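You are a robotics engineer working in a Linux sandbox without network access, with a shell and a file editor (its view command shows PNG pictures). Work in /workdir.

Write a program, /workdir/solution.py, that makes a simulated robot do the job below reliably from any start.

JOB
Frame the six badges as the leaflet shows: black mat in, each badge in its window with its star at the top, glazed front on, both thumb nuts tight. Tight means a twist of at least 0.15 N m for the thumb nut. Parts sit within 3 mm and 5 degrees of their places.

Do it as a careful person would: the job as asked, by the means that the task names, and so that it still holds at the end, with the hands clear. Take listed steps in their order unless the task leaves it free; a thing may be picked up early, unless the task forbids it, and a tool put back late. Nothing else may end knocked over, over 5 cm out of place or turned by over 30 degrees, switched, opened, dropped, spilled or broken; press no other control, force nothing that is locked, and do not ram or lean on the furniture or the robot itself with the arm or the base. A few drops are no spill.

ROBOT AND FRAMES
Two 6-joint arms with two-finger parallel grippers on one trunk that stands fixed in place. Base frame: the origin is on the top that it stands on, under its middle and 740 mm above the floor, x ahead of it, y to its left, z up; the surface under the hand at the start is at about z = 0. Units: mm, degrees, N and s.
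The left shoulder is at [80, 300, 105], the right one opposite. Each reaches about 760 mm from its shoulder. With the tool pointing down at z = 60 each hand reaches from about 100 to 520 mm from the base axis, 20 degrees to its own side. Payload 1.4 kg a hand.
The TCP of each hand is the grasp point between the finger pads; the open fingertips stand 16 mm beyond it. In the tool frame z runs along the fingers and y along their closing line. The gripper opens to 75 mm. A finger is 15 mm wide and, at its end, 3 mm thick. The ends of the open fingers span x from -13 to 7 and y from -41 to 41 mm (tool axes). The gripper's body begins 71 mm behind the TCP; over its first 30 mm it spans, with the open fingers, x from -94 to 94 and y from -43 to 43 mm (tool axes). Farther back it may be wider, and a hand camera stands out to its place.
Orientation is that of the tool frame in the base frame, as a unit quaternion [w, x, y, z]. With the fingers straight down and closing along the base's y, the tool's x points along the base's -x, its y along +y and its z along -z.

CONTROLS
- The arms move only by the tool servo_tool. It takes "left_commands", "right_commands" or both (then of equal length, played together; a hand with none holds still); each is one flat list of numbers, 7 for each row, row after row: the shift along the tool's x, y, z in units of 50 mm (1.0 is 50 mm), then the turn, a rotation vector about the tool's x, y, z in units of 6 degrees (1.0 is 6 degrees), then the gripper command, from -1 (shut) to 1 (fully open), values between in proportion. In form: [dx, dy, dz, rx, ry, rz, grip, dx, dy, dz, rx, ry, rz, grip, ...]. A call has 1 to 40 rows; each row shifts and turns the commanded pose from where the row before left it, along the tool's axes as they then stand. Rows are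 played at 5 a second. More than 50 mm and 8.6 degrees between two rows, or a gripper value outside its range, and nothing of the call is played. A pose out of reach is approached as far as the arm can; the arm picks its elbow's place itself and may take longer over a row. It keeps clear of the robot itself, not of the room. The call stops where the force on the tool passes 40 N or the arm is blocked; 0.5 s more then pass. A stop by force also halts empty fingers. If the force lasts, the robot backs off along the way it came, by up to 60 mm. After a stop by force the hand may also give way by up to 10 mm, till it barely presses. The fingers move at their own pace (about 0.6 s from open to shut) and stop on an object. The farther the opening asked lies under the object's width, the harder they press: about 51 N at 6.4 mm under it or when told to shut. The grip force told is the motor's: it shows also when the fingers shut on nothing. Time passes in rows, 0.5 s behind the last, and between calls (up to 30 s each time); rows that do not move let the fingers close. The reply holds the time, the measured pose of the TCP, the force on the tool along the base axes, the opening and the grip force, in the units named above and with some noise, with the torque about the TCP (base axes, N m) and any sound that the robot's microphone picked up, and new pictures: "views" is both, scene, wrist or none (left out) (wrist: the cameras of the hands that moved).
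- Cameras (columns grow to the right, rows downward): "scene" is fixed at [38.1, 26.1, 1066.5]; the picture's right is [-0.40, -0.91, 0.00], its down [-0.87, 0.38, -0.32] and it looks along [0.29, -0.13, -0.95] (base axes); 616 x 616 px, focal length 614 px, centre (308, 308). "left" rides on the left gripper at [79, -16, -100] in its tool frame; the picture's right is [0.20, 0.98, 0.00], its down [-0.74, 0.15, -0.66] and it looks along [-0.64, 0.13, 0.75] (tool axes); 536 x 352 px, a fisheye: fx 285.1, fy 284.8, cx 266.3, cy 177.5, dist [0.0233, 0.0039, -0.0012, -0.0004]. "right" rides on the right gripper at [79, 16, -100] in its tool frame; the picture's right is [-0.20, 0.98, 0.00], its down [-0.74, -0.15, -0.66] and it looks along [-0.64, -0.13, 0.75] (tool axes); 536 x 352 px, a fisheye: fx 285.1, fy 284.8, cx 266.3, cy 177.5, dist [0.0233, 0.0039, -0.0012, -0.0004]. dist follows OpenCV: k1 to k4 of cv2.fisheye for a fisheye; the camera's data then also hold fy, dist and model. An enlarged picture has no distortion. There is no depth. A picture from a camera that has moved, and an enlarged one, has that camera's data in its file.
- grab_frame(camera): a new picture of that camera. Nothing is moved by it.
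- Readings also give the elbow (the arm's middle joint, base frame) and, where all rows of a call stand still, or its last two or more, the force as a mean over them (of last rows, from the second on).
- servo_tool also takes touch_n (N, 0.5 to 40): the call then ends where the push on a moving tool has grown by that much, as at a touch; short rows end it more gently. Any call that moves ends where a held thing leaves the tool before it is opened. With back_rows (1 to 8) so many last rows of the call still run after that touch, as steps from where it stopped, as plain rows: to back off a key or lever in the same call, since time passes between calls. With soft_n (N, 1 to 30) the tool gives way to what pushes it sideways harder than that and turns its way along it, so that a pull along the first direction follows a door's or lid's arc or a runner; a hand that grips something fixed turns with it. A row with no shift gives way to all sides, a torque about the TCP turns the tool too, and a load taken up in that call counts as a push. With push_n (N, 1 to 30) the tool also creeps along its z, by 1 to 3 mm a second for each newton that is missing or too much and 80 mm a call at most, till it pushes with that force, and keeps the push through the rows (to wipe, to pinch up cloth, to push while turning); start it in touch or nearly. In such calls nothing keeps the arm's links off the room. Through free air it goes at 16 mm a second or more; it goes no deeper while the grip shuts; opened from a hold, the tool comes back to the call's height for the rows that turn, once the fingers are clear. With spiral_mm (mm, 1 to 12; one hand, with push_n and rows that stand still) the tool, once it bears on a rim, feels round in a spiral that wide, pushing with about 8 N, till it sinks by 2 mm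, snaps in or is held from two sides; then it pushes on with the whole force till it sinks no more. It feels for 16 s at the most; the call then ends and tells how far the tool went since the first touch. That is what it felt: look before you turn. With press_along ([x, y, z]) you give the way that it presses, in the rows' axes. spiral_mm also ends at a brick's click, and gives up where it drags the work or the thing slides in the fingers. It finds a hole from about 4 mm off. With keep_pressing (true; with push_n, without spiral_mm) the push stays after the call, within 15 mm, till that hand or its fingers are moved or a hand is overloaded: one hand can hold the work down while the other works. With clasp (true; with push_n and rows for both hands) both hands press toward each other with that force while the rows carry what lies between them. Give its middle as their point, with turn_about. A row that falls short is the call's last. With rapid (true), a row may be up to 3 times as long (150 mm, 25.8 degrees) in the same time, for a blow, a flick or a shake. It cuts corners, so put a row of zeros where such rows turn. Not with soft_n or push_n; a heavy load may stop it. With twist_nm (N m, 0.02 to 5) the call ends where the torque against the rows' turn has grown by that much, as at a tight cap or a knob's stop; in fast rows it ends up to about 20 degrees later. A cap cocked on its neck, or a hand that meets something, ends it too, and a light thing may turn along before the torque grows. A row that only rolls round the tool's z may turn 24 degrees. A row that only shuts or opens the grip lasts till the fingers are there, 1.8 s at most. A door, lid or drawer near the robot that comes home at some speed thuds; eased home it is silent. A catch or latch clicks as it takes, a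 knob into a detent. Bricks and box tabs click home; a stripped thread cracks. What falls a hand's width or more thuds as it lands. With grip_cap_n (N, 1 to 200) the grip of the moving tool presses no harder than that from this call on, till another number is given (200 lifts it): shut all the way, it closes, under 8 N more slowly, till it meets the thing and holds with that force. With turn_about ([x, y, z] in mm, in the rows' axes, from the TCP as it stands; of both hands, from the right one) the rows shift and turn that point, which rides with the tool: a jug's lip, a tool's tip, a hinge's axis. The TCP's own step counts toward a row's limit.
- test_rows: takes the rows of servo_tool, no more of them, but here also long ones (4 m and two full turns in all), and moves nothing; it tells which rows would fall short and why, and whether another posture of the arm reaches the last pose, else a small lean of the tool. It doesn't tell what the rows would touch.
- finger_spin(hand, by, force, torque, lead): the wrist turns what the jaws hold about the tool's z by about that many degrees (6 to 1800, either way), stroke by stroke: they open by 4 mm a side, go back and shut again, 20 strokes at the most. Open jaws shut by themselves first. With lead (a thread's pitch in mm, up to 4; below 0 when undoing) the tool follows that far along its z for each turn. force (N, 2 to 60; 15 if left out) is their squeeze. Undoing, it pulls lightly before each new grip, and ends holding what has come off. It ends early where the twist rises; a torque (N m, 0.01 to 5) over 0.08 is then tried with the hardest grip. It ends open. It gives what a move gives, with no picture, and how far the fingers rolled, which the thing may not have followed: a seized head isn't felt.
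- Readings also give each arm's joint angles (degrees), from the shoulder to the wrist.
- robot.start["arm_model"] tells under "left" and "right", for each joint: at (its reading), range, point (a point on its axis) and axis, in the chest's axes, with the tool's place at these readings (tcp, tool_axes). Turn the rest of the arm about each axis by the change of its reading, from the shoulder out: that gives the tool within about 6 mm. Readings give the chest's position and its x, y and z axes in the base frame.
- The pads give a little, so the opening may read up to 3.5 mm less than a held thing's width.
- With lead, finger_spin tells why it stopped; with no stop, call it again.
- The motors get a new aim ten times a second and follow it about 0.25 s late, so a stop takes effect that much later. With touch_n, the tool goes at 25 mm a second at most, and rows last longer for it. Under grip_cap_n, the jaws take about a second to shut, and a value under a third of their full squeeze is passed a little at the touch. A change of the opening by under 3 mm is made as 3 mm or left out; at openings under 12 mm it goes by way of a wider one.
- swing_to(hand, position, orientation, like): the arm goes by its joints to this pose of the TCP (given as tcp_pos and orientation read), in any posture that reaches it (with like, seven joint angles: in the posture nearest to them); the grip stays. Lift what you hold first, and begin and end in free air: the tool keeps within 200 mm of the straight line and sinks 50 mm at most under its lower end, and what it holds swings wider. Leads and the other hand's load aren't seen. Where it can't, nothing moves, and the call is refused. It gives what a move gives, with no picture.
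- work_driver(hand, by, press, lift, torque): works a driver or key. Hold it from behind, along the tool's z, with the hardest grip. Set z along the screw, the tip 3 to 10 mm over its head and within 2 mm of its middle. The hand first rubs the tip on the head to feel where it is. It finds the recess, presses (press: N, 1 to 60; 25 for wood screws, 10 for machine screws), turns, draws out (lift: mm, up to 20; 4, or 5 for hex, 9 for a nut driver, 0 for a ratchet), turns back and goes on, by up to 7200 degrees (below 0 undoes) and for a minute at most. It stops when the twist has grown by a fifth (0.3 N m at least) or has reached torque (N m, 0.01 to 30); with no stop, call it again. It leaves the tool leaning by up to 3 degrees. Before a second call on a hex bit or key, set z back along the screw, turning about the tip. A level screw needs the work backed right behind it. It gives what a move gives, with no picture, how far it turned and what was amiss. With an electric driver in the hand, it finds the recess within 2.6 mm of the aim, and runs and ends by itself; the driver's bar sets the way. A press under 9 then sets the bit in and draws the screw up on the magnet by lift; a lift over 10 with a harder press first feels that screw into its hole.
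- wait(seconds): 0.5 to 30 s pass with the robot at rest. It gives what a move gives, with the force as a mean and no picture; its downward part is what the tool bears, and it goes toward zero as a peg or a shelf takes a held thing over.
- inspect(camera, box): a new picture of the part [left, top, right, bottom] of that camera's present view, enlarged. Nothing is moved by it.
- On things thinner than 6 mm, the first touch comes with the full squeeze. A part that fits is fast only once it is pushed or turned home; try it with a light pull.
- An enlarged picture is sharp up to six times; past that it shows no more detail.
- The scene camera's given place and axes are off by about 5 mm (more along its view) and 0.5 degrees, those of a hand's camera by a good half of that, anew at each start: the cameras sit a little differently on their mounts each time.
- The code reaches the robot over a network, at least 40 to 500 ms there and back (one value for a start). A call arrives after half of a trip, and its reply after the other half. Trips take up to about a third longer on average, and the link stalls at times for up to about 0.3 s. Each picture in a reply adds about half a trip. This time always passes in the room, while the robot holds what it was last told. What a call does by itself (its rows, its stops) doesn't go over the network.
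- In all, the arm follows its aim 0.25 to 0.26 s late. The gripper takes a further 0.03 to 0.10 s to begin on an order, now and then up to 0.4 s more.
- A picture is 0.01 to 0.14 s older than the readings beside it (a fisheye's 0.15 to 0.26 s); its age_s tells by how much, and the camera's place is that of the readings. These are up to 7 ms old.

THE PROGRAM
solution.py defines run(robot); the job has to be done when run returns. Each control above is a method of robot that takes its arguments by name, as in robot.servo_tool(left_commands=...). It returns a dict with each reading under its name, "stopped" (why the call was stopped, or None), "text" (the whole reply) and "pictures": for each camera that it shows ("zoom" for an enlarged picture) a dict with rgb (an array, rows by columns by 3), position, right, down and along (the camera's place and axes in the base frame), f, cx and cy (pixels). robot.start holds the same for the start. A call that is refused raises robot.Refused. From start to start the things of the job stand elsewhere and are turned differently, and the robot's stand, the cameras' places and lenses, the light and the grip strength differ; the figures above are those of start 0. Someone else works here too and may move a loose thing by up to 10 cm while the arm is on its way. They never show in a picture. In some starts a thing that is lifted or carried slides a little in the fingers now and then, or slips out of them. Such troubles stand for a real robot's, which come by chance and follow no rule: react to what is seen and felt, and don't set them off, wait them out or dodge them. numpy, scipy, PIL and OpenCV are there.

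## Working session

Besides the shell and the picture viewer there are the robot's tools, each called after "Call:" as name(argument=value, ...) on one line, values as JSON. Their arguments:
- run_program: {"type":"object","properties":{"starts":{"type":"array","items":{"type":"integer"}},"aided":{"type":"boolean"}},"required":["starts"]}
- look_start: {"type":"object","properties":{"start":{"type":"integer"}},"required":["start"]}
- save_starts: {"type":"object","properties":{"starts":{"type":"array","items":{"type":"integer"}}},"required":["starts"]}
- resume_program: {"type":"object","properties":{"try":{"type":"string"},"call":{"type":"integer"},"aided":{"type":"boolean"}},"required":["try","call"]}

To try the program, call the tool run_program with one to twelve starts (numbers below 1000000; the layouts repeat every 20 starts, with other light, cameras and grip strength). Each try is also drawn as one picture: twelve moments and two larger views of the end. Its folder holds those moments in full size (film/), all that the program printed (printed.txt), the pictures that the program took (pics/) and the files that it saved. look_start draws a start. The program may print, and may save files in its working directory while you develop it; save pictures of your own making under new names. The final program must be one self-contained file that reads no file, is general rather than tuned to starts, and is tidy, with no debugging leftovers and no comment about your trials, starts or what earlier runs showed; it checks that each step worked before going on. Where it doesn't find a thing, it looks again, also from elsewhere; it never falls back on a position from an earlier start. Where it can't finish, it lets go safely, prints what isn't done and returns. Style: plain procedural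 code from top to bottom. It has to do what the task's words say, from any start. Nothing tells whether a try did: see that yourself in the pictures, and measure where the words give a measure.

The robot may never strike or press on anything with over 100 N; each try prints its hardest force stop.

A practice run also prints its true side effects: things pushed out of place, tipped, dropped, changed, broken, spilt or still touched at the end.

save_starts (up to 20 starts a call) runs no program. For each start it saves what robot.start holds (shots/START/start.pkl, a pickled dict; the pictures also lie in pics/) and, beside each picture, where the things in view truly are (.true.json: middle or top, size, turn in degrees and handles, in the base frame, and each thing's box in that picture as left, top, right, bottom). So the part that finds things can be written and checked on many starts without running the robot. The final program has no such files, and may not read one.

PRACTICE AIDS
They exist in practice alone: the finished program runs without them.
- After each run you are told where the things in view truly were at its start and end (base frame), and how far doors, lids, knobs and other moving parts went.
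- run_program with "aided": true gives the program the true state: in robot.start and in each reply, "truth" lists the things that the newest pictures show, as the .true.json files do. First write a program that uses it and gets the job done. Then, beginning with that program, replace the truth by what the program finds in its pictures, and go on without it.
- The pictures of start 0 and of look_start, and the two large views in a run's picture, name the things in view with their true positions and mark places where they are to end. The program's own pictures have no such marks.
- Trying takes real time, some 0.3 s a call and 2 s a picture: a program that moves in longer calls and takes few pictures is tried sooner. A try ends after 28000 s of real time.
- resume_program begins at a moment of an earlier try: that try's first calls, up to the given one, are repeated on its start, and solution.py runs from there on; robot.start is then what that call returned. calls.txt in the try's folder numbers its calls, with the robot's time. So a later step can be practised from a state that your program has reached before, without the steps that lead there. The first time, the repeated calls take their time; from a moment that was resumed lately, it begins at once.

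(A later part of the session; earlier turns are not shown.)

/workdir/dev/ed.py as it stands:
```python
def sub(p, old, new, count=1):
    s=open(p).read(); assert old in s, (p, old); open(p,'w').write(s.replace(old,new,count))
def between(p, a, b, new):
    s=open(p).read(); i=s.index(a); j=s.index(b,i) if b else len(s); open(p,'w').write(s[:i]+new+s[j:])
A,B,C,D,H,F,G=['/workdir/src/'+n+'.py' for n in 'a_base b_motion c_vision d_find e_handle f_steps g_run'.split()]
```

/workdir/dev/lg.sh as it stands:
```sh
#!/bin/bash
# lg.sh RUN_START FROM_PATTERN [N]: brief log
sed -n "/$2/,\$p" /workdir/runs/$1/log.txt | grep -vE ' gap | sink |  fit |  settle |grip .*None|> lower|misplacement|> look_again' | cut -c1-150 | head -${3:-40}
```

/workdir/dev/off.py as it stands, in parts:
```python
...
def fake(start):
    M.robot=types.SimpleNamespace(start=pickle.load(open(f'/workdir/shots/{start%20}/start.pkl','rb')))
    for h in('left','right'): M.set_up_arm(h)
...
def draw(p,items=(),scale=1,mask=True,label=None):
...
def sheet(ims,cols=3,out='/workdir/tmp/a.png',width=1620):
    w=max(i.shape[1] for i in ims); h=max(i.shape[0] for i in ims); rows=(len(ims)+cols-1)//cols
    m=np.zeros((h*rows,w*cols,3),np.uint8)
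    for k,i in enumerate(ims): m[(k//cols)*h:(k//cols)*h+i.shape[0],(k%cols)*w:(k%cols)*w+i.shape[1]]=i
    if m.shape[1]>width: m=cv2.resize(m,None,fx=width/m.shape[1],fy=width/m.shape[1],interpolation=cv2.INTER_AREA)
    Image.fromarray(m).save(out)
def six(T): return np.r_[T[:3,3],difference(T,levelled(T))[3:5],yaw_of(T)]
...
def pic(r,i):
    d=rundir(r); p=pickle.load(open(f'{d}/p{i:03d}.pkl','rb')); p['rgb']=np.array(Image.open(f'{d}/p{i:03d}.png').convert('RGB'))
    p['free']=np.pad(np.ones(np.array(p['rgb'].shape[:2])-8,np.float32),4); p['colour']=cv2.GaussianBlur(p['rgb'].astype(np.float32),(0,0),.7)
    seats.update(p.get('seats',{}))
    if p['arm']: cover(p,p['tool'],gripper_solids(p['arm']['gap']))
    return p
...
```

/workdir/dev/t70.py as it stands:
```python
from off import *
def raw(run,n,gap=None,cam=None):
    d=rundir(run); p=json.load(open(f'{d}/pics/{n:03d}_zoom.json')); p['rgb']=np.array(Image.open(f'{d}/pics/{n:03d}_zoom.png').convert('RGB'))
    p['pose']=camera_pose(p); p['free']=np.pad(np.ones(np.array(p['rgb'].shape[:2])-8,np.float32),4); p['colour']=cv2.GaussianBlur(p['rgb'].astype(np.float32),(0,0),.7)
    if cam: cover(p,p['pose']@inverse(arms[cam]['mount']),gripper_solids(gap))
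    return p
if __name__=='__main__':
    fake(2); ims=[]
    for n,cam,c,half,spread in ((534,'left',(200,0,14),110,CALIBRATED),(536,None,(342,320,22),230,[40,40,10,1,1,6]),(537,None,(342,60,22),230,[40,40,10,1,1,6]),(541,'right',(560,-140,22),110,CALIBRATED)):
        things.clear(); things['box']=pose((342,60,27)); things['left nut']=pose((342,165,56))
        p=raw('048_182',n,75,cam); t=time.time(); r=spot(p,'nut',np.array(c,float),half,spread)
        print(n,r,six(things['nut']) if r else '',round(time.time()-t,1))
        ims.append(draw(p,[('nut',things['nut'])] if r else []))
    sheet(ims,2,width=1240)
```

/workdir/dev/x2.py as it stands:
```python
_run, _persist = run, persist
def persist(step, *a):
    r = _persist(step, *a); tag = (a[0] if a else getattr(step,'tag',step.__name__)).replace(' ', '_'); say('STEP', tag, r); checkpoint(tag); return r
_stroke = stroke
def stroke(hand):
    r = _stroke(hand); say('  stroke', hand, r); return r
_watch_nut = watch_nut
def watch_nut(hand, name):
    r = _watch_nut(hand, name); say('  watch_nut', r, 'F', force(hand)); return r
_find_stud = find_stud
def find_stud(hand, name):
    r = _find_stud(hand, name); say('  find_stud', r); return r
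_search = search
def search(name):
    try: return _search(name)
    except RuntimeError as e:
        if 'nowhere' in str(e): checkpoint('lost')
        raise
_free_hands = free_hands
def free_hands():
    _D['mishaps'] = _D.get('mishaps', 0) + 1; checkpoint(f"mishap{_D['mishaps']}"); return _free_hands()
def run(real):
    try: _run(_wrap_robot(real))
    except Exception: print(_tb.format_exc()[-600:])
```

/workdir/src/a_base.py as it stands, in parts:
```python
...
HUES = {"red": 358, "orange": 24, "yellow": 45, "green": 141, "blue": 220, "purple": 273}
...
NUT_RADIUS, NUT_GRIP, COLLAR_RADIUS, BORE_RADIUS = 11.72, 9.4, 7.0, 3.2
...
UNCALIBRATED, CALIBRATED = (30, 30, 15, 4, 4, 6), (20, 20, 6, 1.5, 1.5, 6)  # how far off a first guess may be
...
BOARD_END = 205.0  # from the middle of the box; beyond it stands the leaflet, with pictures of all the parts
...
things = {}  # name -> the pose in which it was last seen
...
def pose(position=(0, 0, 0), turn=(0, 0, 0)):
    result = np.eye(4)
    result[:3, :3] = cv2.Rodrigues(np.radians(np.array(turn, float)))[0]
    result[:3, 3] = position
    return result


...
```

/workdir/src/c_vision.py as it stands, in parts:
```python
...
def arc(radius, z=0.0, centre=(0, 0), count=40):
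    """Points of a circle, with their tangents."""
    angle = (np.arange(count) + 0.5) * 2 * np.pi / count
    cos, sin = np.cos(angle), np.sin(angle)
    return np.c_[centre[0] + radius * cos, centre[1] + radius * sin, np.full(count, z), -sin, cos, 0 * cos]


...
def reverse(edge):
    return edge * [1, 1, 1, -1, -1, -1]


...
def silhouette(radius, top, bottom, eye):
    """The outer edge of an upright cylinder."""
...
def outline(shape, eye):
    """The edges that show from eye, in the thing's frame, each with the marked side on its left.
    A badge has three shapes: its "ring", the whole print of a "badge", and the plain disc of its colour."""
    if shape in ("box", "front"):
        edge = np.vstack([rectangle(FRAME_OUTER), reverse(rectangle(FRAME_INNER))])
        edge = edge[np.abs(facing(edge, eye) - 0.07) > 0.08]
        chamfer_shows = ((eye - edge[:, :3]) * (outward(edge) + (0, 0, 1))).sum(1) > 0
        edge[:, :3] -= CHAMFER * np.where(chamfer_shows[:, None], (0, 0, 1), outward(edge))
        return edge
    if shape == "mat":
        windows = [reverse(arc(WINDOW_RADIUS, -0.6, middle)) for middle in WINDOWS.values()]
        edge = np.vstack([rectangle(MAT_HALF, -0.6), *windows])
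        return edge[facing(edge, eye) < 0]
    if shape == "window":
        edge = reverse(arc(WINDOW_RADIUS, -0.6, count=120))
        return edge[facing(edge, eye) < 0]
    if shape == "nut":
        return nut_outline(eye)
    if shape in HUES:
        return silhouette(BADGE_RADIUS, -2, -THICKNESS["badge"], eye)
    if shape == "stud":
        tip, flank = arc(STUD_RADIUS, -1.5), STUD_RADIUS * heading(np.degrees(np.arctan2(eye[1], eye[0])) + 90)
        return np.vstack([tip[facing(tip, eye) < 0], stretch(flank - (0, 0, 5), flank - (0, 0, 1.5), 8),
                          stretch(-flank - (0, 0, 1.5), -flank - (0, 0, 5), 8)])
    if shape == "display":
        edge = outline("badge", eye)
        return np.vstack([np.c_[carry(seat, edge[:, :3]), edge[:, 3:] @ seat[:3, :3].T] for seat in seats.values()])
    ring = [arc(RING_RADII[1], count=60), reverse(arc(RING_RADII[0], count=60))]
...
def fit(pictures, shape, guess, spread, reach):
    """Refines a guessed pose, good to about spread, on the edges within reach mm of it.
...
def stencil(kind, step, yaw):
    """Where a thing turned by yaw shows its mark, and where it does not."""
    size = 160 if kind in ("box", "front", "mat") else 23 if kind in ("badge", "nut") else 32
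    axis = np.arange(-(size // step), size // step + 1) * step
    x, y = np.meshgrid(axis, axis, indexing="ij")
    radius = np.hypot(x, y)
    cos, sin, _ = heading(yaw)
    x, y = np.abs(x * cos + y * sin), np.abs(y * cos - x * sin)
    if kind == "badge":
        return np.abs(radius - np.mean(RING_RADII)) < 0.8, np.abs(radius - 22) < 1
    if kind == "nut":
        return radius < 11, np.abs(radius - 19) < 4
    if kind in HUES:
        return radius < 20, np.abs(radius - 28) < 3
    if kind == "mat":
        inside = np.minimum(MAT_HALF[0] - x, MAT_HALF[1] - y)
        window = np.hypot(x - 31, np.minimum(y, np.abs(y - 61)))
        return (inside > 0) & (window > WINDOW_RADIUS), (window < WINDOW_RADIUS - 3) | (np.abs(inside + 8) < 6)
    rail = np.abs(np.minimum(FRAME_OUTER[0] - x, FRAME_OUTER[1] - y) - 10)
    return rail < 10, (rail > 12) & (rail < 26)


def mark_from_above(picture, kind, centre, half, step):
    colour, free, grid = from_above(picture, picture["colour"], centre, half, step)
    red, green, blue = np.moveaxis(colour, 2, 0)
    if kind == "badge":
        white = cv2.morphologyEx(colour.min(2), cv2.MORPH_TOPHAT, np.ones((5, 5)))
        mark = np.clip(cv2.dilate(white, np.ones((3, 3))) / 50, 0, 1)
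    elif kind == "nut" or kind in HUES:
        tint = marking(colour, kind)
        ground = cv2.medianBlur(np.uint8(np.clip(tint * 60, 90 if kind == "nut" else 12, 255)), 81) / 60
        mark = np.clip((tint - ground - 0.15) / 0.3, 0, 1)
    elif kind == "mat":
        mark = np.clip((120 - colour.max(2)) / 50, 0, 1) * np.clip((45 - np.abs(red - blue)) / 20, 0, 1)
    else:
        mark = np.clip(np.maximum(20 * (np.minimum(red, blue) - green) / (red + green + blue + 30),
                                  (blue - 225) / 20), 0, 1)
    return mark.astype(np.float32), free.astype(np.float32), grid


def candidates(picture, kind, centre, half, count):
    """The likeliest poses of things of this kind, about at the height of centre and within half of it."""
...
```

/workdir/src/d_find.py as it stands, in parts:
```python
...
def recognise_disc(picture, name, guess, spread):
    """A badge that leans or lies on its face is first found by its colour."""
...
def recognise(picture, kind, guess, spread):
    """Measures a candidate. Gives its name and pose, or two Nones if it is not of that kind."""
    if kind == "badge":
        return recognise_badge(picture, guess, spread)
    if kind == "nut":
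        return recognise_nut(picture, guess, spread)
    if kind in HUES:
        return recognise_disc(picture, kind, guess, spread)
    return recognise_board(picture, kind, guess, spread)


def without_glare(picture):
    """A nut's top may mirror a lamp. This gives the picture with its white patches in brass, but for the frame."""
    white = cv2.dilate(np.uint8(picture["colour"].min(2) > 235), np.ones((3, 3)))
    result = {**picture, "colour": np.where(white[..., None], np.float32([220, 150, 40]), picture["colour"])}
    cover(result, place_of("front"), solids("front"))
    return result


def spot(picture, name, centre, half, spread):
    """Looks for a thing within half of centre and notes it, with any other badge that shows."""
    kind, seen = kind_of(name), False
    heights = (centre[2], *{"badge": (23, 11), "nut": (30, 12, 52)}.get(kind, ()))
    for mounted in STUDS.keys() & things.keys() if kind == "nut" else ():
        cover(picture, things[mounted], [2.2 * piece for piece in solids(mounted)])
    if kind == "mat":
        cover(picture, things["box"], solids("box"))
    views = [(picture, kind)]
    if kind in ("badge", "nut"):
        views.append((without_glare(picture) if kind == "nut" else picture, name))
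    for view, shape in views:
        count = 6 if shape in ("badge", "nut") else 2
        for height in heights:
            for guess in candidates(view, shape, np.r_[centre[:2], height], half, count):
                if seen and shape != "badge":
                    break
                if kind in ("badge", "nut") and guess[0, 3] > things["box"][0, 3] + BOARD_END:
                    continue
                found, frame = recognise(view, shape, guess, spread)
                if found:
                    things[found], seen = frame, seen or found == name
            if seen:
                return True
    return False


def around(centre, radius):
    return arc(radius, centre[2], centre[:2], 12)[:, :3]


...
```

View /workdir/tmp/a.png

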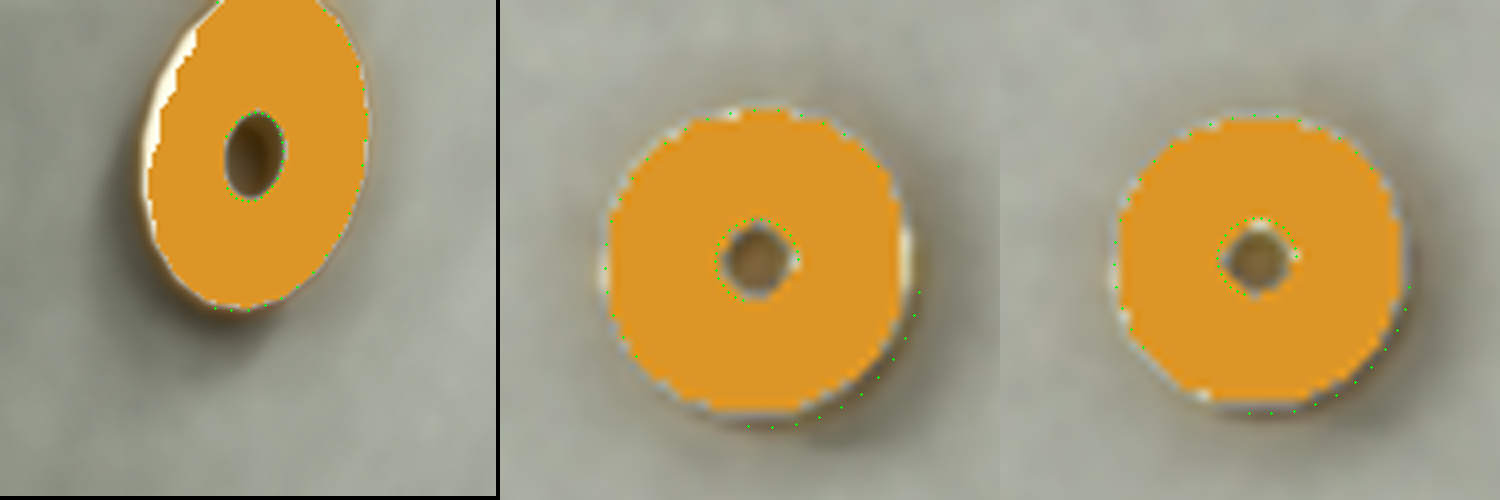

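```bash
cd /workdir/dev; cat > p3.py <<'EOF'
from ed import *
between(D,'def without_glare(','def spot(','')
between(D,'    views = [(picture, kind)]','def around(','''    for shape in {"badge": (kind, name), "nut": (kind, "glint")}.get(kind, (kind,)):
        count = 6 if shape in ("badge", "nut") else 2
        for height in heights:
            for guess in candidates(picture, shape, np.r_[centre[:2], height], half, count):
                if seen and shape != "badge":
                    break
                if kind in ("badge", "nut") and guess[0, 3] > things["box"][0, 3] + BOARD_END:
                    continue
                found, frame = recognise(picture, shape, guess, spread)
                if found:
                    things[found], seen = frame, seen or found == name
            if seen:
                return True
    return False


''')
sub(D,'''    if kind in HUES:
        return recognise_disc(''','''    if kind == "glint":
        frame, share = fit([picture], kind, guess, spread, 4)
        return ("nut", frame) if share > 0.8 else (None, None)
    if kind in HUES:
        return recognise_disc(''')
sub(C,'''    A badge has three shapes: its "ring", the whole print of a "badge", and the plain disc of its colour."""''',
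'''    A badge has three shapes: its "ring", the whole print of a "badge", and the plain disc of its colour.
    A nut whose top mirrors a lamp shows as a white "glint"."""''')
sub(C,'''    if shape in HUES:
        return silhouette(''','''    if shape == "glint":
        return np.vstack([arc(NUT_RADIUS - 0.6), reverse(arc(BORE_RADIUS, count=20))])
    if shape in HUES:
        return silhouette(''')
sub(C,'''23 if kind in ("badge", "nut") else 32''','''32 if kind in HUES else 23''')
sub(C,'''    if kind == "nut":
        return radius < 11,''','''    if kind in ("nut", "glint"):
        return radius < 11,''')
sub(C,'''    elif kind == "mat":
        mark = np.clip((120''','''    elif kind == "glint":
        mark = np.clip((colour.min(2) - 190) / 30, 0, 1)
    elif kind == "mat":
        mark = np.clip((120''')
EOF
python3 p3.py; python3 t70.py; cat > t71.py <<'EOF'
from t70 import *
fake(2); things['box']=pose((342,60,27)); ims=[]
for n,cam,c,half,spread in ((534,'left',(200,0,14),110,CALIBRATED),(536,None,(342,320,22),260,[40,40,10,1,1,6]),(537,None,(342,60,22),230,[40,40,10,1,1,6])):
    v=raw('048_182',n,75,cam)
    for g in candidates(v,'glint',np.array(c,float),half,3):
        T,q=fit([v],'glint',g,spread,4); print(n,six(g)[:3],six(T),round(q,2))
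EOF
python3 t71.py
```

```text
534 True [168.68  76.83  18.44   0.05  -0.14  -0.  ] 5.1
536 True [157.43  93.01  30.08   0.11  -0.09  -0.  ] 1.9
537 True [157.48  93.11  29.64   0.09  -0.07  -0.  ] 1.5
541 False  0.7
534 [168.5  78.   14. ] [168.68  76.83  18.44   0.05  -0.14  -0.  ] 1.0
534 [296.  87.  14.] [291.59  82.19  18.11  -0.02  -0.52  -0.  ] 0.07
534 [294.5  46.5  14. ] [290.82  46.1   19.43  -0.    -0.71   0.  ] 0.08
536 [159.   93.5  22. ] [157.43  93.01  30.08   0.11  -0.09  -0.  ] 0.98
536 [271.5 171.5  22. ] [270.3  172.48  22.94   0.01  -0.01   0.  ] 0.2
536 [268.5  77.   22. ] [267.85  77.81  21.65   0.02   0.04   0.  ] 0.22
537 [159.   94.5  22. ] [157.48  93.11  29.64   0.09  -0.07  -0.  ] 1.0
537 [268.5 -39.   22. ] [264.9  -41.35  23.03   0.    -0.02   0.  ] 0.22
537 [265.5  24.   22. ] [266.4   24.07  21.6    0.01   0.04   0.  ] 0.22
```

```bash
cd /workdir/dev; sed -i 's/arc(NUT_RADIUS - 0.6), reverse/arc(NUT_RADIUS - 0.4), reverse/' ../src/c_vision.py; nproc; cat > t72.py <<'EOF'
from off import *
from multiprocessing import Pool
cv2.setNumThreads(1)
def job(a):
    r,i=a
    try: p=pic(r,i)
    except Exception: return []
    if (p['colour'].min(2)>200).mean()<.002 or 'box' not in p['things']: return []
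    b=p['things']['box'][:3,3]; out=[]
    for z in (22,52):
        for g in candidates(p,'glint',np.r_[b[:2],z],230,2):
            T,q=fit([p],'glint',g,CALIBRATED if p['arm'] else [40,40,10,1,1,6],4)
            if q>.5: out.append((q,os.path.basename(r),i,T[:3,3]-b,T))
    return out
if __name__=='__main__':
    jobs=[]
    for r in sorted(glob.glob('/workdir/runs/03[4567]_*')):
        n=len(glob.glob(r+'/p*.pkl')); jobs+=[(r,i) for i in range(max(1,n-75),n+1,2)]
    print(len(jobs))
    res=sum(Pool(4).map(job,jobs,20),[]); res.sort(key=lambda x:-x[0])
    for x in res[:25]: print(round(x[0],2),*x[1:4])
    pickle.dump(res,open('/workdir/tmp/glint.pkl','wb'))
EOF
time timeout 560 python3 t72.py
```

```text
2
1814
1.0 034_start85 149 [ -3.97 110.83  31.85]
1.0 034_start88 105 [-59.12 214.43  -5.24]
1.0 034_start96 87 [-65.33 213.57  -4.12]
1.0 034_start96 87 [-62.84 210.37  15.89]
1.0 035_start117 115 [-226.21 -103.37   -5.9 ]
1.0 035_start117 115 [-230.82 -102.7    23.89]
1.0 035_start117 125 [-226.2  -103.37   -5.94]
1.0 035_start117 125 [-230.82 -102.7    23.89]
1.0 035_start117 135 [-226.19 -103.38   -6.02]
1.0 035_start117 135 [-230.82 -102.71   23.92]
0.92 034_start88 105 [-57.56 210.51  18.06]
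0.72 037_start142 163 [-158.08 -163.24  -14.67]
real	4m55.126s
user	8m28.502s
sys	0m40.974s
```

```bash
cd /workdir/dev; cat > t73.py <<'EOF'
from off import *
res=pickle.load(open('/workdir/tmp/glint.pkl','rb')); ims=[]; done=set()
for q,r,i,d,T in res:
    if (r,i) in done or i in (125,135): continue
    done.add((r,i)); ims.append(draw(pic(r,i),[('glint',T,(255,0,0))],label=f'{r} {i} {q:.2f}'))
sheet(ims,3)
EOF
python3 t73.py; ./lg.sh 035_start117 "spot|search|XX|STEP" 60 | tail -28
```

```text
(no output)
```

View /workdir/tmp/a.png

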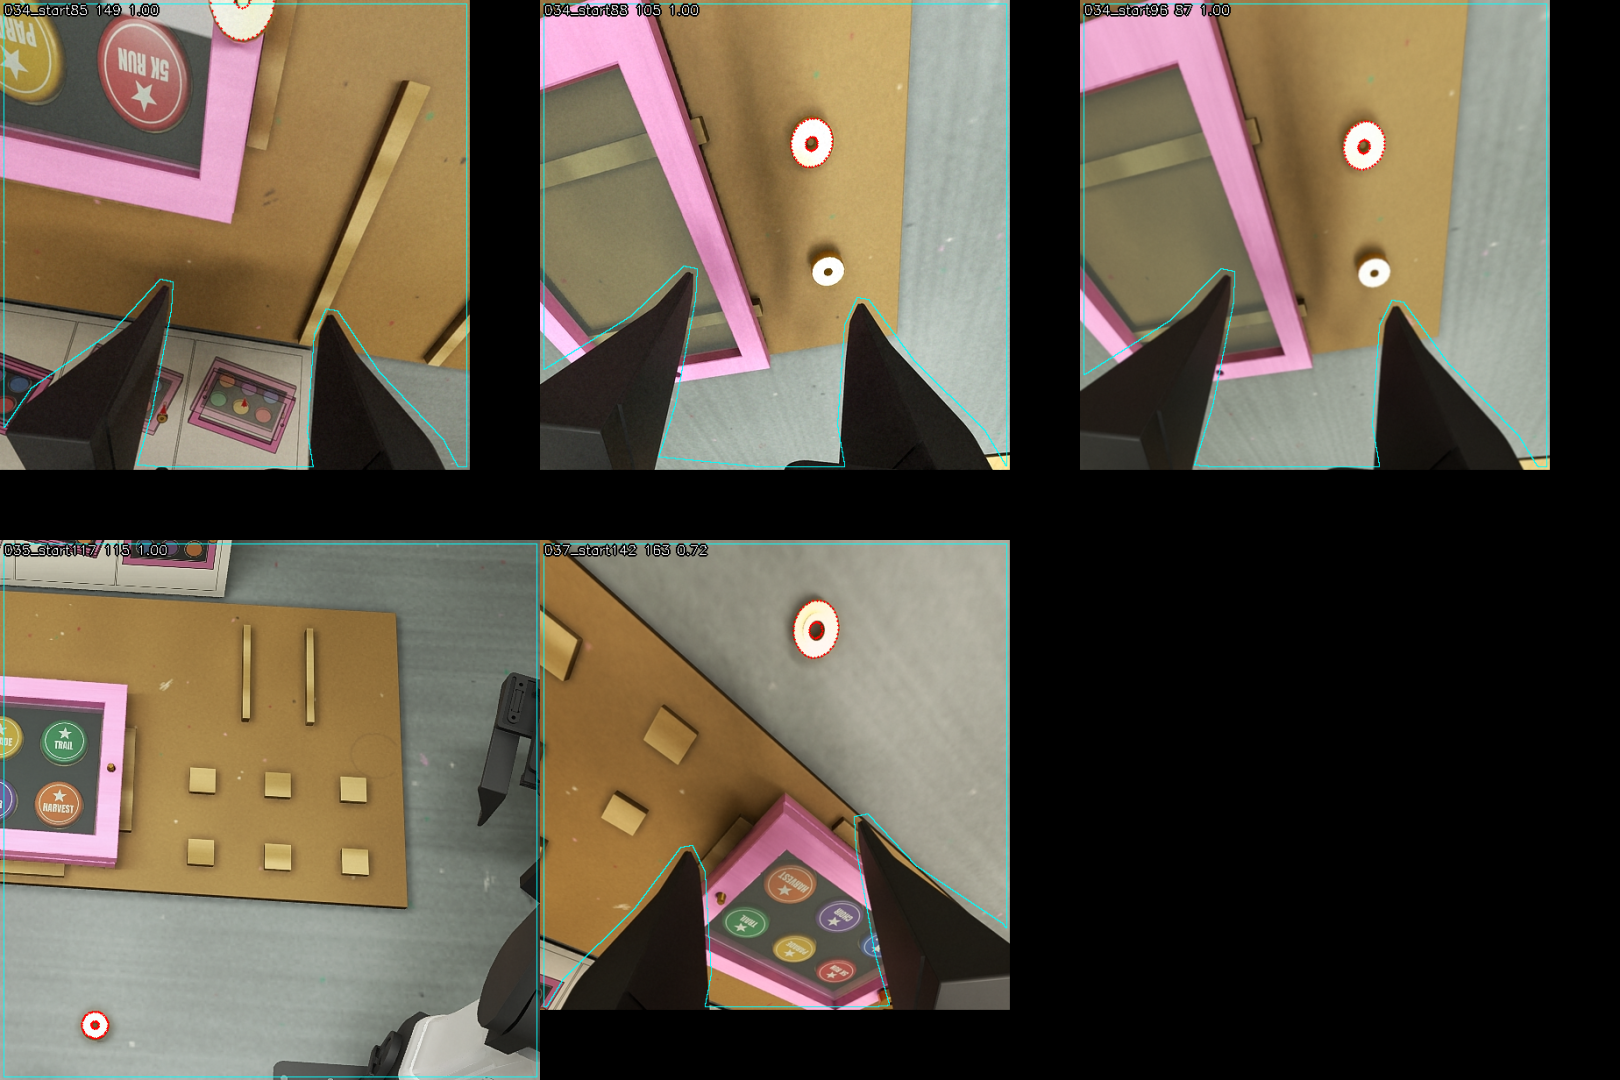

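```bash
cd /workdir; sed -i 's/return ("nut", frame) if share > 0.8 else/return ("nut", frame) if share > 0.65 else/' src/d_find.py; sed -n 128,160p src/d_find.py; cat dev/lg.sh; dev/build.sh dev/x2.py
```

```text
    return recognise_board(picture, kind, guess, spread)


def spot(picture, name, centre, half, spread):
    """Looks for a thing within half of centre and notes it, with any other badge that shows."""
    kind, seen = kind_of(name), False
    heights = (centre[2], *{"badge": (23, 11), "nut": (30, 12, 52)}.get(kind, ()))
    for mounted in STUDS.keys() & things.keys() if kind == "nut" else ():
        cover(picture, things[mounted], [2.2 * piece for piece in solids(mounted)])
    if kind == "mat":
        cover(picture, things["box"], solids("box"))
    for shape in {"badge": (kind, name), "nut": (kind, "glint")}.get(kind, (kind,)):
        count = 6 if shape in ("badge", "nut") else 2
        for height in heights:
            for guess in candidates(picture, shape, np.r_[centre[:2], height], half, count):
                if seen and shape != "badge":
                    break
                if kind in ("badge", "nut") and guess[0, 3] > things["box"][0, 3] + BOARD_END:
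                    continue
                found, frame = recognise(picture, shape, guess, spread)
                if found:
                    things[found], seen = frame, seen or found == name
            if seen:
                return True
    return False


def around(centre, radius):
    return arc(radius, centre[2], centre[:2], 12)[:, :3]


def nearest_hand(point):
    return min(arms, key=lambda hand: bearing(hand, point)[1])
#!/bin/bash
# lg.sh RUN_START FROM_PATTERN [N]: brief log
sed -n "/$2/,\$p" /workdir/runs/$1/log.txt | grep -vE ' gap | sink |  fit |  settle |grip .*None|> lower|misplacement|> look_again' | cut -c1-150 | head -${3:-40}
1732 solution.py
```

Call:
run_program(starts=[182,184,185,186,187,188,189,190,191,192,193,194])

```text
start 182: the program ran to its end; ended at 1383 s after 592 calls; force stops 0; side effects: none; picture: runs/049_start182/film.png
truly, at the start (base frame, mm): window mat middle [459.0, -202.0, 21.0], turned -90.0 degrees; glazed front middle [439.0, 318.0, 27.0], turned -90.0 degrees; red souvenir badge middle [275.0, -202.0, 20.0], turned -55.0 degrees; yellow souvenir badge middle [345.0, -272.0, 20.0], turned -140.0 degrees; green souvenir badge middle [275.0, -132.0, 20.0], turned -70.0 degrees; blue souvenir badge middle [345.0, -132.0, 20.0], turned -115.0 degrees; purple souvenir badge middle [275.0, -272.0, 20.0], turned -30.0 degrees; orange souvenir badge middle [345.0, -202.0, 20.0], turned -130.0 degrees; thumb nut middle [292.0, 275.0, 16.0], turned -90.0 degrees; thumb nut middle [292.0, 355.0, 16.0], turned -90.0 degrees; badge frame work board middle [387.0, 60.0, 10.0], turned -90.0 degrees; shadow box middle [342.0, 60.0, 30.0], turned -90.0 degrees; badge frame leaflet middle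 [649.0, 7.0, 133.0], turned -90.0 degrees
truly, at the end (base frame, mm): window mat middle [342.0, 58.0, 17.0], turned -90.0 degrees; glazed front middle [343.0, 58.0, 34.0], turned -90.0 degrees; red souvenir badge middle [373.0, 119.0, 19.0], turned -90.0 degrees; yellow souvenir badge middle [373.0, 57.0, 19.0], turned -91.0 degrees; green souvenir badge middle [373.0, -3.0, 19.0], turned -92.0 degrees; blue souvenir badge middle [312.0, 119.0, 19.0], turned -91.0 degrees; purple souvenir badge middle [311.0, 59.0, 19.0], turned -91.0 degrees; orange souvenir badge middle [311.0, -3.0, 19.0], turned -91.0 degrees; thumb nut middle [342.0, -46.0, 49.0], turned -87.0 degrees; thumb nut middle [343.0, 164.0, 49.0], turned -38.0 degrees; shadow box middle [343.0, 59.0, 30.0], turned -90.0 degrees; badge frame work board middle [387.0, 60.0, 10.0], turned -90.0 degrees
The badges are framed.

start 184: the program ran to its end; ended at 1361 s after 547 calls; force stops 0; side effects: none; picture: runs/049_start184/film.png
truly, at the start (base frame, mm): window mat middle [459.0, -202.0, 21.0], turned -90.0 degrees; glazed front middle [439.0, 318.0, 27.0], turned -90.0 degrees; red souvenir badge middle [275.0, -202.0, 20.0], turned -55.0 degrees; yellow souvenir badge middle [345.0, -272.0, 20.0], turned -140.0 degrees; green souvenir badge middle [275.0, -132.0, 20.0], turned -70.0 degrees; blue souvenir badge middle [345.0, -132.0, 20.0], turned -115.0 degrees; purple souvenir badge middle [275.0, -272.0, 20.0], turned -30.0 degrees; orange souvenir badge middle [345.0, -202.0, 20.0], turned -130.0 degrees; thumb nut middle [292.0, 275.0, 16.0], turned -90.0 degrees; thumb nut middle [292.0, 355.0, 16.0], turned -90.0 degrees; badge frame work board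 middle [387.0, 60.0, 10.0], turned -90.0 degrees; shadow box middle [342.0, 60.0, 30.0], turned -90.0 degrees; badge frame leaflet middle [642.0, 28.0, 133.0], turned -90.0 degrees
truly, at the end (base frame, mm): window mat middle [341.0, 59.0, 17.0], turned -91.0 degrees; glazed front middle [343.0, 59.0, 34.0], turned -91.0 degrees; red souvenir badge middle [373.0, 119.0, 19.0], turned -91.0 degrees; yellow souvenir badge middle [372.0, 59.0, 19.0], turned -92.0 degrees; green souvenir badge middle [372.0, -3.0, 19.0], turned -93.0 degrees; purple souvenir badge middle [309.0, 60.0, 19.0], turned -91.0 degrees; orange souvenir badge middle [310.0, -1.0, 19.0], turned -91.0 degrees; thumb nut middle [341.0, -45.0, 49.0], turned -71.0 degrees; thumb nut middle [343.0, 165.0, 49.0], turned -34.0 degrees; shadow box middle [342.0, 60.0, 30.0], turned -91.0 degrees; badge frame work board middle [387.0, 60.0, 10.0], turned -90.0 degrees
The badges are framed.

start 185: the program ran to its end; ended at 1575 s after 678 calls; force stops 0; side effects: none; picture: runs/049_start185/film.png
truly, at the start (base frame, mm): window mat middle [459.0, -102.0, 21.0], turned -90.0 degrees; glazed front middle [439.0, 418.0, 27.0], turned -90.0 degrees; red souvenir badge middle [275.0, -102.0, 20.0], turned -55.0 degrees; yellow souvenir badge middle [345.0, -172.0, 20.0], turned -140.0 degrees; green souvenir badge middle [275.0, -32.0, 20.0], turned -70.0 degrees; blue souvenir badge middle [345.0, -32.0, 20.0], turned -115.0 degrees; purple souvenir badge middle [275.0, -172.0, 20.0], turned -30.0 degrees; orange souvenir badge middle [345.0, -102.0, 20.0], turned -130.0 degrees; thumb nut middle [292.0, 375.0, 16.0], turned -90.0 degrees; thumb nut middle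 [292.0, 455.0, 16.0], turned -90.0 degrees; badge frame work board middle [387.0, 160.0, 10.0], turned -90.0 degrees; shadow box middle [342.0, 160.0, 30.0], turned -90.0 degrees; badge frame leaflet middle [642.0, 160.0, 133.0], turned -90.0 degrees
truly, at the end (base frame, mm): window mat middle [342.0, 159.0, 17.0], turned -90.0 degrees; glazed front middle [343.0, 159.0, 34.0], turned -90.0 degrees; red souvenir badge middle [374.0, 219.0, 19.0], turned -90.0 degrees; yellow souvenir badge middle [373.0, 158.0, 19.0], turned -90.0 degrees; green souvenir badge middle [373.0, 98.0, 19.0], turned -90.0 degrees; blue souvenir badge middle [311.0, 219.0, 19.0], turned -91.0 degrees; purple souvenir badge middle [311.0, 159.0, 19.0], turned -91.0 degrees; orange souvenir badge middle [311.0, 98.0, 19.0], turned -90.0 degrees; thumb nut middle [343.0, 264.0, 49.0], turned -13.0 degrees; thumb nut middle [343.0, 54.0, 49.0], turned -81.0 degrees; shadow box middle [343.0, 159.0, 30.0], turned -90.0 degrees; badge frame work board middle [387.0, 160.0, 10.0], turned -90.0 degrees; badge frame leaflet middle [642.0, 160.0, 133.0], turned -90.0 degrees
Trouble: a move was stopped: stopped in row 13 (left hand): the held thing left the tool; the commanded pose is now the measured one.
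The badges are framed.

start 186: the program ran to its end; ended at 1378 s after 517 calls; force stops 0; side effects: none; picture: runs/049_start186/film.png
truly, at the start (base frame, mm): window mat middle [459.0, -252.0, 21.0], turned -90.0 degrees; glazed front middle [439.0, 268.0, 27.0], turned -90.0 degrees; red souvenir badge middle [275.0, -252.0, 20.0], turned -55.0 degrees; yellow souvenir badge middle [345.0, -322.0, 20.0], turned -140.0 degrees; green souvenir badge middle [275.0, -182.0, 20.0], turned -70.0 degrees; blue souvenir badge middle [345.0, -182.0, 20.0], turned -115.0 degrees; purple souvenir badge middle [275.0, -322.0, 20.0], turned -30.0 degrees; orange souvenir badge middle [345.0, -252.0, 20.0], turned -130.0 degrees; thumb nut middle [292.0, 225.0, 16.0], turned -90.0 degrees; thumb nut middle [292.0, 305.0, 16.0], turned -90.0 degrees; badge frame work board middle [387.0, 10.0, 10.0], turned -90.0 degrees; shadow box middle [342.0, 10.0, 30.0], turned -90.0 degrees; badge frame leaflet middle [642.0, 10.0, 133.0], turned -90.0 degrees
truly, at the end (base frame, mm): window mat middle [342.0, 9.0, 17.0], turned -91.0 degrees; glazed front middle [342.0, 9.0, 34.0], turned -91.0 degrees; yellow souvenir badge middle [373.0, 9.0, 19.0], turned -91.0 degrees; green souvenir badge middle [372.0, -52.0, 19.0], turned -91.0 degrees; purple souvenir badge middle [312.0, 9.0, 19.0], turned -90.0 degrees; orange souvenir badge middle [310.0, -52.0, 19.0], turned -90.0 degrees; thumb nut middle [343.0, 115.0, 49.0], turned -12.0 degrees; thumb nut middle [341.0, -95.0, 49.0], turned -110.0 degrees; shadow box middle [342.0, 10.0, 30.0], turned -91.0 degrees; badge frame work board middle [387.0, 10.0, 10.0], turned -90.0 degrees
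The badges are framed.

start 187: the program ran to its end; ended at 1272 s after 529 calls; force stops 0; side effects: none; picture: runs/049_start187/film.png
truly, at the start (base frame, mm): window mat middle [409.0, -202.0, 21.0], turned -90.0 degrees; glazed front middle [389.0, 318.0, 27.0], turned -90.0 degrees; red souvenir badge middle [225.0, -202.0, 20.0], turned -55.0 degrees; yellow souvenir badge middle [295.0, -272.0, 20.0], turned -140.0 degrees; green souvenir badge middle [225.0, -132.0, 20.0], turned -70.0 degrees; blue souvenir badge middle [295.0, -132.0, 20.0], turned -115.0 degrees; purple souvenir badge middle [225.0, -272.0, 20.0], turned -30.0 degrees; orange souvenir badge middle [295.0, -202.0, 20.0], turned -130.0 degrees; thumb nut middle [242.0, 275.0, 16.0], turned -90.0 degrees; thumb nut middle [242.0, 355.0, 16.0], turned -90.0 degrees; badge frame work board middle [337.0, 60.0, 10.0], turned -90.0 degrees; shadow box middle [292.0, 60.0, 30.0], turned -90.0 degrees; badge frame leaflet middle [592.0, 60.0, 133.0], turned -90.0 degrees
truly, at the end (base frame, mm): window mat middle [292.0, 60.0, 17.0], turned -91.0 degrees; glazed front middle [293.0, 59.0, 34.0], turned -91.0 degrees; green souvenir badge middle [322.0, -1.0, 19.0], turned -91.0 degrees; blue souvenir badge middle [262.0, 121.0, 19.0], turned -91.0 degrees; orange souvenir badge middle [260.0, -1.0, 19.0], turned -91.0 degrees; thumb nut middle [293.0, 165.0, 49.0], turned -14.0 degrees; thumb nut middle [291.0, -45.0, 49.0], turned -102.0 degrees; shadow box middle [292.0, 60.0, 30.0], turned -91.0 degrees; badge frame work board middle [337.0, 60.0, 10.0], turned -90.0 degrees
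The badges are framed.

start 188: the program ran to its end; ended at 1481 s after 590 calls; force stops 1, the hardest at 40 N; side effects: none; picture: runs/049_start188/film.png
truly, at the start (base frame, mm): window mat middle [459.0, -202.0, 21.0], turned -90.0 degrees; glazed front middle [439.0, 318.0, 27.0], turned -90.0 degrees; red souvenir badge middle [275.0, -202.0, 20.0], turned -55.0 degrees; yellow souvenir badge middle [345.0, -272.0, 20.0], turned -140.0 degrees; green souvenir badge middle [275.0, -132.0, 20.0], turned -70.0 degrees; blue souvenir badge middle [345.0, -132.0, 20.0], turned -115.0 degrees; purple souvenir badge middle [275.0, -272.0, 20.0], turned -30.0 degrees; orange souvenir badge middle [345.0, -202.0, 20.0], turned -130.0 degrees; thumb nut middle [292.0, 275.0, 16.0], turned -90.0 degrees; thumb nut middle [292.0, 355.0, 16.0], turned -90.0 degrees; badge frame work board middle [387.0, 60.0, 10.0], turned -90.0 degrees; shadow box middle [342.0, 60.0, 30.0], turned -90.0 degrees; badge frame leaflet middle [642.0, 60.0, 133.0], turned -90.0 degrees
truly, at the end (base frame, mm): window mat middle [342.0, 60.0, 17.0], turned -91.0 degrees; glazed front middle [342.0, 59.0, 34.0], turned -91.0 degrees; red souvenir badge middle [374.0, 121.0, 19.0], turned -91.0 degrees; yellow souvenir badge middle [374.0, 60.0, 19.0], turned -91.0 degrees; green souvenir badge middle [373.0, -1.0, 19.0], turned -91.0 degrees; blue souvenir badge middle [313.0, 123.0, 19.0], turned -91.0 degrees; purple souvenir badge middle [311.0, 61.0, 19.0], turned -90.0 degrees; orange souvenir badge middle [310.0, 0.0, 19.0], turned -92.0 degrees; thumb nut middle [340.0, -45.0, 49.0], turned -172.0 degrees; thumb nut middle [343.0, 165.0,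 49.0], turned -32.0 degrees; shadow box middle [342.0, 60.0, 30.0], turned -91.0 degrees; badge frame work board middle [387.0, 60.0, 10.0], turned -90.0 degrees
Trouble: a move was stopped: stopped in row 3 (right hand): the force on the tool passed its limit at 40 N (the readings are from after the stop); the commanded pose is now the measured one.
Trouble: a move was stopped: stopped in row 28 (right hand): the held thing left the tool; the commanded pose is now the measured one.
The badges are framed.

start 189: the program ran to its end; ended at 3722 s after 1554 calls; force stops 0; side effects: none; picture: runs/049_start189/film.png
truly, at the start (base frame, mm): window mat middle [459.0, -102.0, 21.0], turned -90.0 degrees; glazed front middle [439.0, 418.0, 27.0], turned -90.0 degrees; red souvenir badge middle [275.0, -102.0, 20.0], turned -55.0 degrees; yellow souvenir badge middle [345.0, -172.0, 20.0], turned -140.0 degrees; green souvenir badge middle [275.0, -32.0, 20.0], turned -70.0 degrees; blue souvenir badge middle [345.0, -32.0, 20.0], turned -115.0 degrees; purple souvenir badge middle [275.0, -172.0, 20.0], turned -30.0 degrees; orange souvenir badge middle [345.0, -102.0, 20.0], turned -130.0 degrees; thumb nut middle [292.0, 375.0, 16.0], turned -90.0 degrees; thumb nut middle [292.0, 455.0, 16.0], turned -90.0 degrees; badge frame work board middle [387.0, 160.0, 10.0], turned -90.0 degrees; shadow box middle [342.0, 160.0, 30.0], turned -90.0 degrees; badge frame leaflet middle [642.0, 160.0, 133.0], turned -90.0 degrees
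truly, at the end (base frame, mm): window mat middle [342.0, 159.0, 17.0], turned -91.0 degrees; glazed front middle [343.0, 159.0, 35.0], turned -91.0 degrees; red souvenir badge middle [373.0, 220.0, 19.0], turned -91.0 degrees; yellow souvenir badge middle [372.0, 159.0, 19.0], turned -92.0 degrees; green souvenir badge middle [372.0, 98.0, 19.0], turned -91.0 degrees; blue souvenir badge middle [312.0, 221.0, 19.0], turned -91.0 degrees; purple souvenir badge middle [310.0, 159.0, 19.0], turned -91.0 degrees; orange souvenir badge middle [310.0, 99.0, 19.0], turned -91.0 degrees; thumb nut middle [194.0, -2.0, 7.0], turned -148.0 degrees; thumb nut middle [344.0, 265.0, 49.0], turned -29.0 degrees; shadow box middle [342.0, 160.0, 30.0], turned -91.0 degrees; badge frame work board middle [387.0, 160.0, 10.0], turned -90.0 degrees; badge frame leaflet middle [642.0, 160.0, 133.0], turned -90.0 degrees
Trouble: the nut could not be picked up.
Trouble: the nut could not be picked up.
Trouble: the nut could not be picked up.
Trouble: the nut could not be picked up.
Trouble: the nut could not be picked up.
Trouble: the nut could not be picked up.
Trouble: the nut could not be picked up.
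Trouble: the nut could not be picked up.
Not done: the right nut.

start 190: the program ran to its end; ended at 1458 s after 509 calls; force stops 0; side effects: none; picture: runs/049_start190/film.png
truly, at the start (base frame, mm): window mat middle [459.0, -252.0, 21.0], turned -90.0 degrees; glazed front middle [439.0, 268.0, 27.0], turned -90.0 degrees; red souvenir badge middle [275.0, -252.0, 20.0], turned -55.0 degrees; yellow souvenir badge middle [345.0, -322.0, 20.0], turned -140.0 degrees; green souvenir badge middle [275.0, -182.0, 20.0], turned -70.0 degrees; blue souvenir badge middle [345.0, -182.0, 20.0], turned -115.0 degrees; purple souvenir badge middle [275.0, -322.0, 20.0], turned -30.0 degrees; orange souvenir badge middle [345.0, -252.0, 20.0], turned -130.0 degrees; thumb nut middle [292.0, 225.0, 16.0], turned -90.0 degrees; thumb nut middle [292.0, 305.0, 16.0], turned -90.0 degrees; badge frame work board middle [387.0, 10.0, 10.0], turned -90.0 degrees; shadow box middle [342.0, 10.0, 30.0], turned -90.0 degrees; badge frame leaflet middle [642.0, 10.0, 133.0], turned -90.0 degrees
truly, at the end (base frame, mm): window mat middle [343.0, 10.0, 17.0], turned -91.0 degrees; glazed front middle [343.0, 9.0, 34.0], turned -90.0 degrees; red souvenir badge middle [374.0, 70.0, 19.0], turned -90.0 degrees; yellow souvenir badge middle [373.0, 9.0, 19.0], turned -91.0 degrees; green souvenir badge middle [373.0, -52.0, 19.0], turned -91.0 degrees; blue souvenir badge middle [312.0, 70.0, 19.0], turned -91.0 degrees; purple souvenir badge middle [312.0, 11.0, 19.0], turned -92.0 degrees; orange souvenir badge middle [311.0, -52.0, 19.0], turned -91.0 degrees; thumb nut middle [341.0, -96.0, 49.0], turned -48.0 degrees; thumb nut middle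 [343.0, 114.0, 49.0], turned -24.0 degrees; shadow box middle [342.0, 9.0, 30.0], turned -91.0 degrees; badge frame work board middle [387.0, 10.0, 10.0], turned -90.0 degrees
The badges are framed.

start 191: the program ran to its end; ended at 1464 s after 570 calls; force stops 0; side effects: none; picture: runs/049_start191/film.png
truly, at the start (base frame, mm): window mat middle [409.0, -202.0, 21.0], turned -90.0 degrees; glazed front middle [389.0, 318.0, 27.0], turned -90.0 degrees; red souvenir badge middle [225.0, -202.0, 20.0], turned -55.0 degrees; yellow souvenir badge middle [295.0, -272.0, 20.0], turned -140.0 degrees; green souvenir badge middle [225.0, -132.0, 20.0], turned -70.0 degrees; blue souvenir badge middle [295.0, -132.0, 20.0], turned -115.0 degrees; purple souvenir badge middle [225.0, -272.0, 20.0], turned -30.0 degrees; orange souvenir badge middle [295.0, -202.0, 20.0], turned -130.0 degrees; thumb nut middle [242.0, 275.0, 16.0], turned -90.0 degrees; thumb nut middle [242.0, 355.0, 16.0], turned -90.0 degrees; badge frame work board middle [337.0, 60.0, 10.0], turned -90.0 degrees; shadow box middle [292.0, 60.0, 30.0], turned -90.0 degrees; badge frame leaflet middle [592.0, 60.0, 133.0], turned -90.0 degrees
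truly, at the end (base frame, mm): window mat middle [293.0, 60.0, 17.0], turned -91.0 degrees; glazed front middle [293.0, 59.0, 34.0], turned -91.0 degrees; green souvenir badge middle [322.0, -2.0, 19.0], turned -92.0 degrees; purple souvenir badge middle [261.0, 60.0, 19.0], turned -91.0 degrees; orange souvenir badge middle [261.0, -1.0, 19.0], turned -91.0 degrees; thumb nut middle [291.0, -45.0, 49.0], turned -127.0 degrees; thumb nut middle [294.0, 165.0, 49.0], turned -36.0 degrees; shadow box middle [292.0, 60.0, 30.0], turned -91.0 degrees; badge frame work board middle [337.0, 60.0, 10.0], turned -90.0 degrees; badge frame leaflet middle [592.0, 60.0, 133.0], turned -90.0 degrees
Trouble: a move was stopped: stopped in row 13 (left hand): the held thing left the tool; the commanded pose is now the measured one.
Trouble: a move was stopped: stopped in row 5 (left hand): the held thing left the tool; the commanded pose is now the measured one.
The badges are framed.

start 192: the program ran to its end; ended at 1532 s after 537 calls; force stops 0; side effects: none; picture: runs/049_start192/film.png
truly, at the start (base frame, mm): window mat middle [459.0, -202.0, 21.0], turned -90.0 degrees; glazed front middle [439.0, 318.0, 27.0], turned -90.0 degrees; red souvenir badge middle [275.0, -202.0, 20.0], turned -55.0 degrees; yellow souvenir badge middle [345.0, -272.0, 20.0], turned -140.0 degrees; green souvenir badge middle [275.0, -132.0, 20.0], turned -70.0 degrees; blue souvenir badge middle [345.0, -132.0, 20.0], turned -115.0 degrees; purple souvenir badge middle [275.0, -272.0, 20.0], turned -30.0 degrees; orange souvenir badge middle [345.0, -202.0, 20.0], turned -130.0 degrees; thumb nut middle [292.0, 275.0, 16.0], turned -90.0 degrees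; thumb nut middle [292.0, 355.0, 16.0], turned -90.0 degrees; badge frame work board middle [387.0, 60.0, 10.0], turned -90.0 degrees; shadow box middle [342.0, 60.0, 30.0], turned -90.0 degrees; badge frame leaflet middle [642.0, 60.0, 133.0], turned -90.0 degrees
truly, at the end (base frame, mm): window mat middle [342.0, 60.0, 17.0], turned -91.0 degrees; glazed front middle [343.0, 59.0, 34.0], turned -91.0 degrees; red souvenir badge middle [374.0, 120.0, 19.0], turned -89.0 degrees; yellow souvenir badge middle [373.0, 60.0, 19.0], turned -91.0 degrees; green souvenir badge middle [373.0, -1.0, 19.0], turned -91.0 degrees; blue souvenir badge middle [312.0, 122.0, 19.0], turned -91.0 degrees; purple souvenir badge middle [312.0, 60.0, 19.0], turned -92.0 degrees; orange souvenir badge middle [311.0, -1.0, 19.0], turned -91.0 degrees; thumb nut middle [341.0, -45.0, 49.0], turned -72.0 degrees; thumb nut middle [344.0, 165.0, 49.0], turned -35.0 degrees; shadow box middle [342.0, 60.0, 30.0], turned -91.0 degrees; badge frame work board middle [387.0, 60.0, 10.0], turned -90.0 degrees
The badges are framed.

start 193: the program ran to its end; ended at 1393 s after 565 calls; force stops 0; side effects: none; picture: runs/049_start193/film.png
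truly, at the start (base frame, mm): window mat middle [409.0, -202.0, 21.0], turned -90.0 degrees; glazed front middle [389.0, 318.0, 27.0], turned -90.0 degrees; red souvenir badge middle [225.0, -202.0, 20.0], turned -55.0 degrees; yellow souvenir badge middle [295.0, -272.0, 20.0], turned -140.0 degrees; green souvenir badge middle [225.0, -132.0, 20.0], turned -70.0 degrees; blue souvenir badge middle [295.0, -132.0, 20.0], turned -115.0 degrees; purple souvenir badge middle [225.0, -272.0, 20.0], turned -30.0 degrees; orange souvenir badge middle [295.0, -202.0, 20.0], turned -130.0 degrees; thumb nut middle [242.0, 275.0, 16.0], turned -90.0 degrees; thumb nut middle [242.0, 355.0, 16.0], turned -90.0 degrees; badge frame work board middle [337.0, 60.0, 10.0], turned -90.0 degrees; shadow box middle [292.0, 60.0, 30.0], turned -90.0 degrees; badge frame leaflet middle [592.0, 60.0, 133.0], turned -90.0 degrees
truly, at the end (base frame, mm): window mat middle [292.0, 60.0, 17.0], turned -91.0 degrees; glazed front middle [292.0, 60.0, 34.0], turned -91.0 degrees; green souvenir badge middle [322.0, -2.0, 19.0], turned -92.0 degrees; purple souvenir badge middle [261.0, 62.0, 19.0], turned -92.0 degrees; orange souvenir badge middle [260.0, 0.0, 19.0], turned -92.0 degrees; thumb nut middle [291.0, -45.0, 49.0], turned -80.0 degrees; thumb nut middle [293.0, 165.0, 49.0], turned -36.0 degrees; shadow box middle [292.0, 60.0, 30.0], turned -91.0 degrees; badge frame work board middle [337.0, 60.0, 10.0], turned -90.0 degrees; badge frame leaflet middle [592.0, 60.0, 133.0], turned -90.0 degrees
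Trouble: the fingers missed the red.
The badges are framed.

start 194: the program ran to its end; ended at 1588 s after 628 calls; force stops 0; side effects: none; picture: runs/049_start194/film.png
truly, at the start (base frame, mm): window mat middle [459.0, -202.0, 21.0], turned -90.0 degrees; glazed front middle [439.0, 318.0, 27.0], turned -90.0 degrees; red souvenir badge middle [275.0, -202.0, 20.0], turned -55.0 degrees; yellow souvenir badge middle [345.0, -272.0, 20.0], turned -140.0 degrees; green souvenir badge middle [275.0, -132.0, 20.0], turned -70.0 degrees; blue souvenir badge middle [345.0, -132.0, 20.0], turned -115.0 degrees; purple souvenir badge middle [275.0, -272.0, 20.0], turned -30.0 degrees; orange souvenir badge middle [345.0, -202.0, 20.0], turned -130.0 degrees; thumb nut middle [292.0, 275.0, 16.0], turned -90.0 degrees; thumb nut middle [292.0, 355.0, 16.0], turned -90.0 degrees; badge frame work board middle [387.0, 60.0, 10.0], turned -90.0 degrees; shadow box middle [342.0, 60.0, 30.0], turned -90.0 degrees; badge frame leaflet middle [642.0, 60.0, 133.0], turned -90.0 degrees
truly, at the end (base frame, mm): window mat middle [342.0, 60.0, 17.0], turned -90.0 degrees; glazed front middle [342.0, 59.0, 34.0], turned -90.0 degrees; red souvenir badge middle [373.0, 121.0, 19.0], turned -90.0 degrees; yellow souvenir badge middle [373.0, 60.0, 19.0], turned -90.0 degrees; green souvenir badge middle [372.0, -1.0, 19.0], turned -92.0 degrees; blue souvenir badge middle [310.0, 121.0, 19.0], turned -95.0 degrees; purple souvenir badge middle [311.0, 60.0, 19.0], turned -89.0 degrees; orange souvenir badge middle [311.0, 0.0, 19.0], turned -92.0 degrees; thumb nut middle [343.0, 164.0, 49.0], turned -15.0 degrees; thumb nut middle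 [341.0, -45.0, 49.0], turned 51.0 degrees; shadow box middle [342.0, 60.0, 30.0], turned -91.0 degrees; badge frame work board middle [387.0, 60.0, 10.0], turned -90.0 degrees
Trouble: the right nut is not on its stud.
The badges are framed.
```

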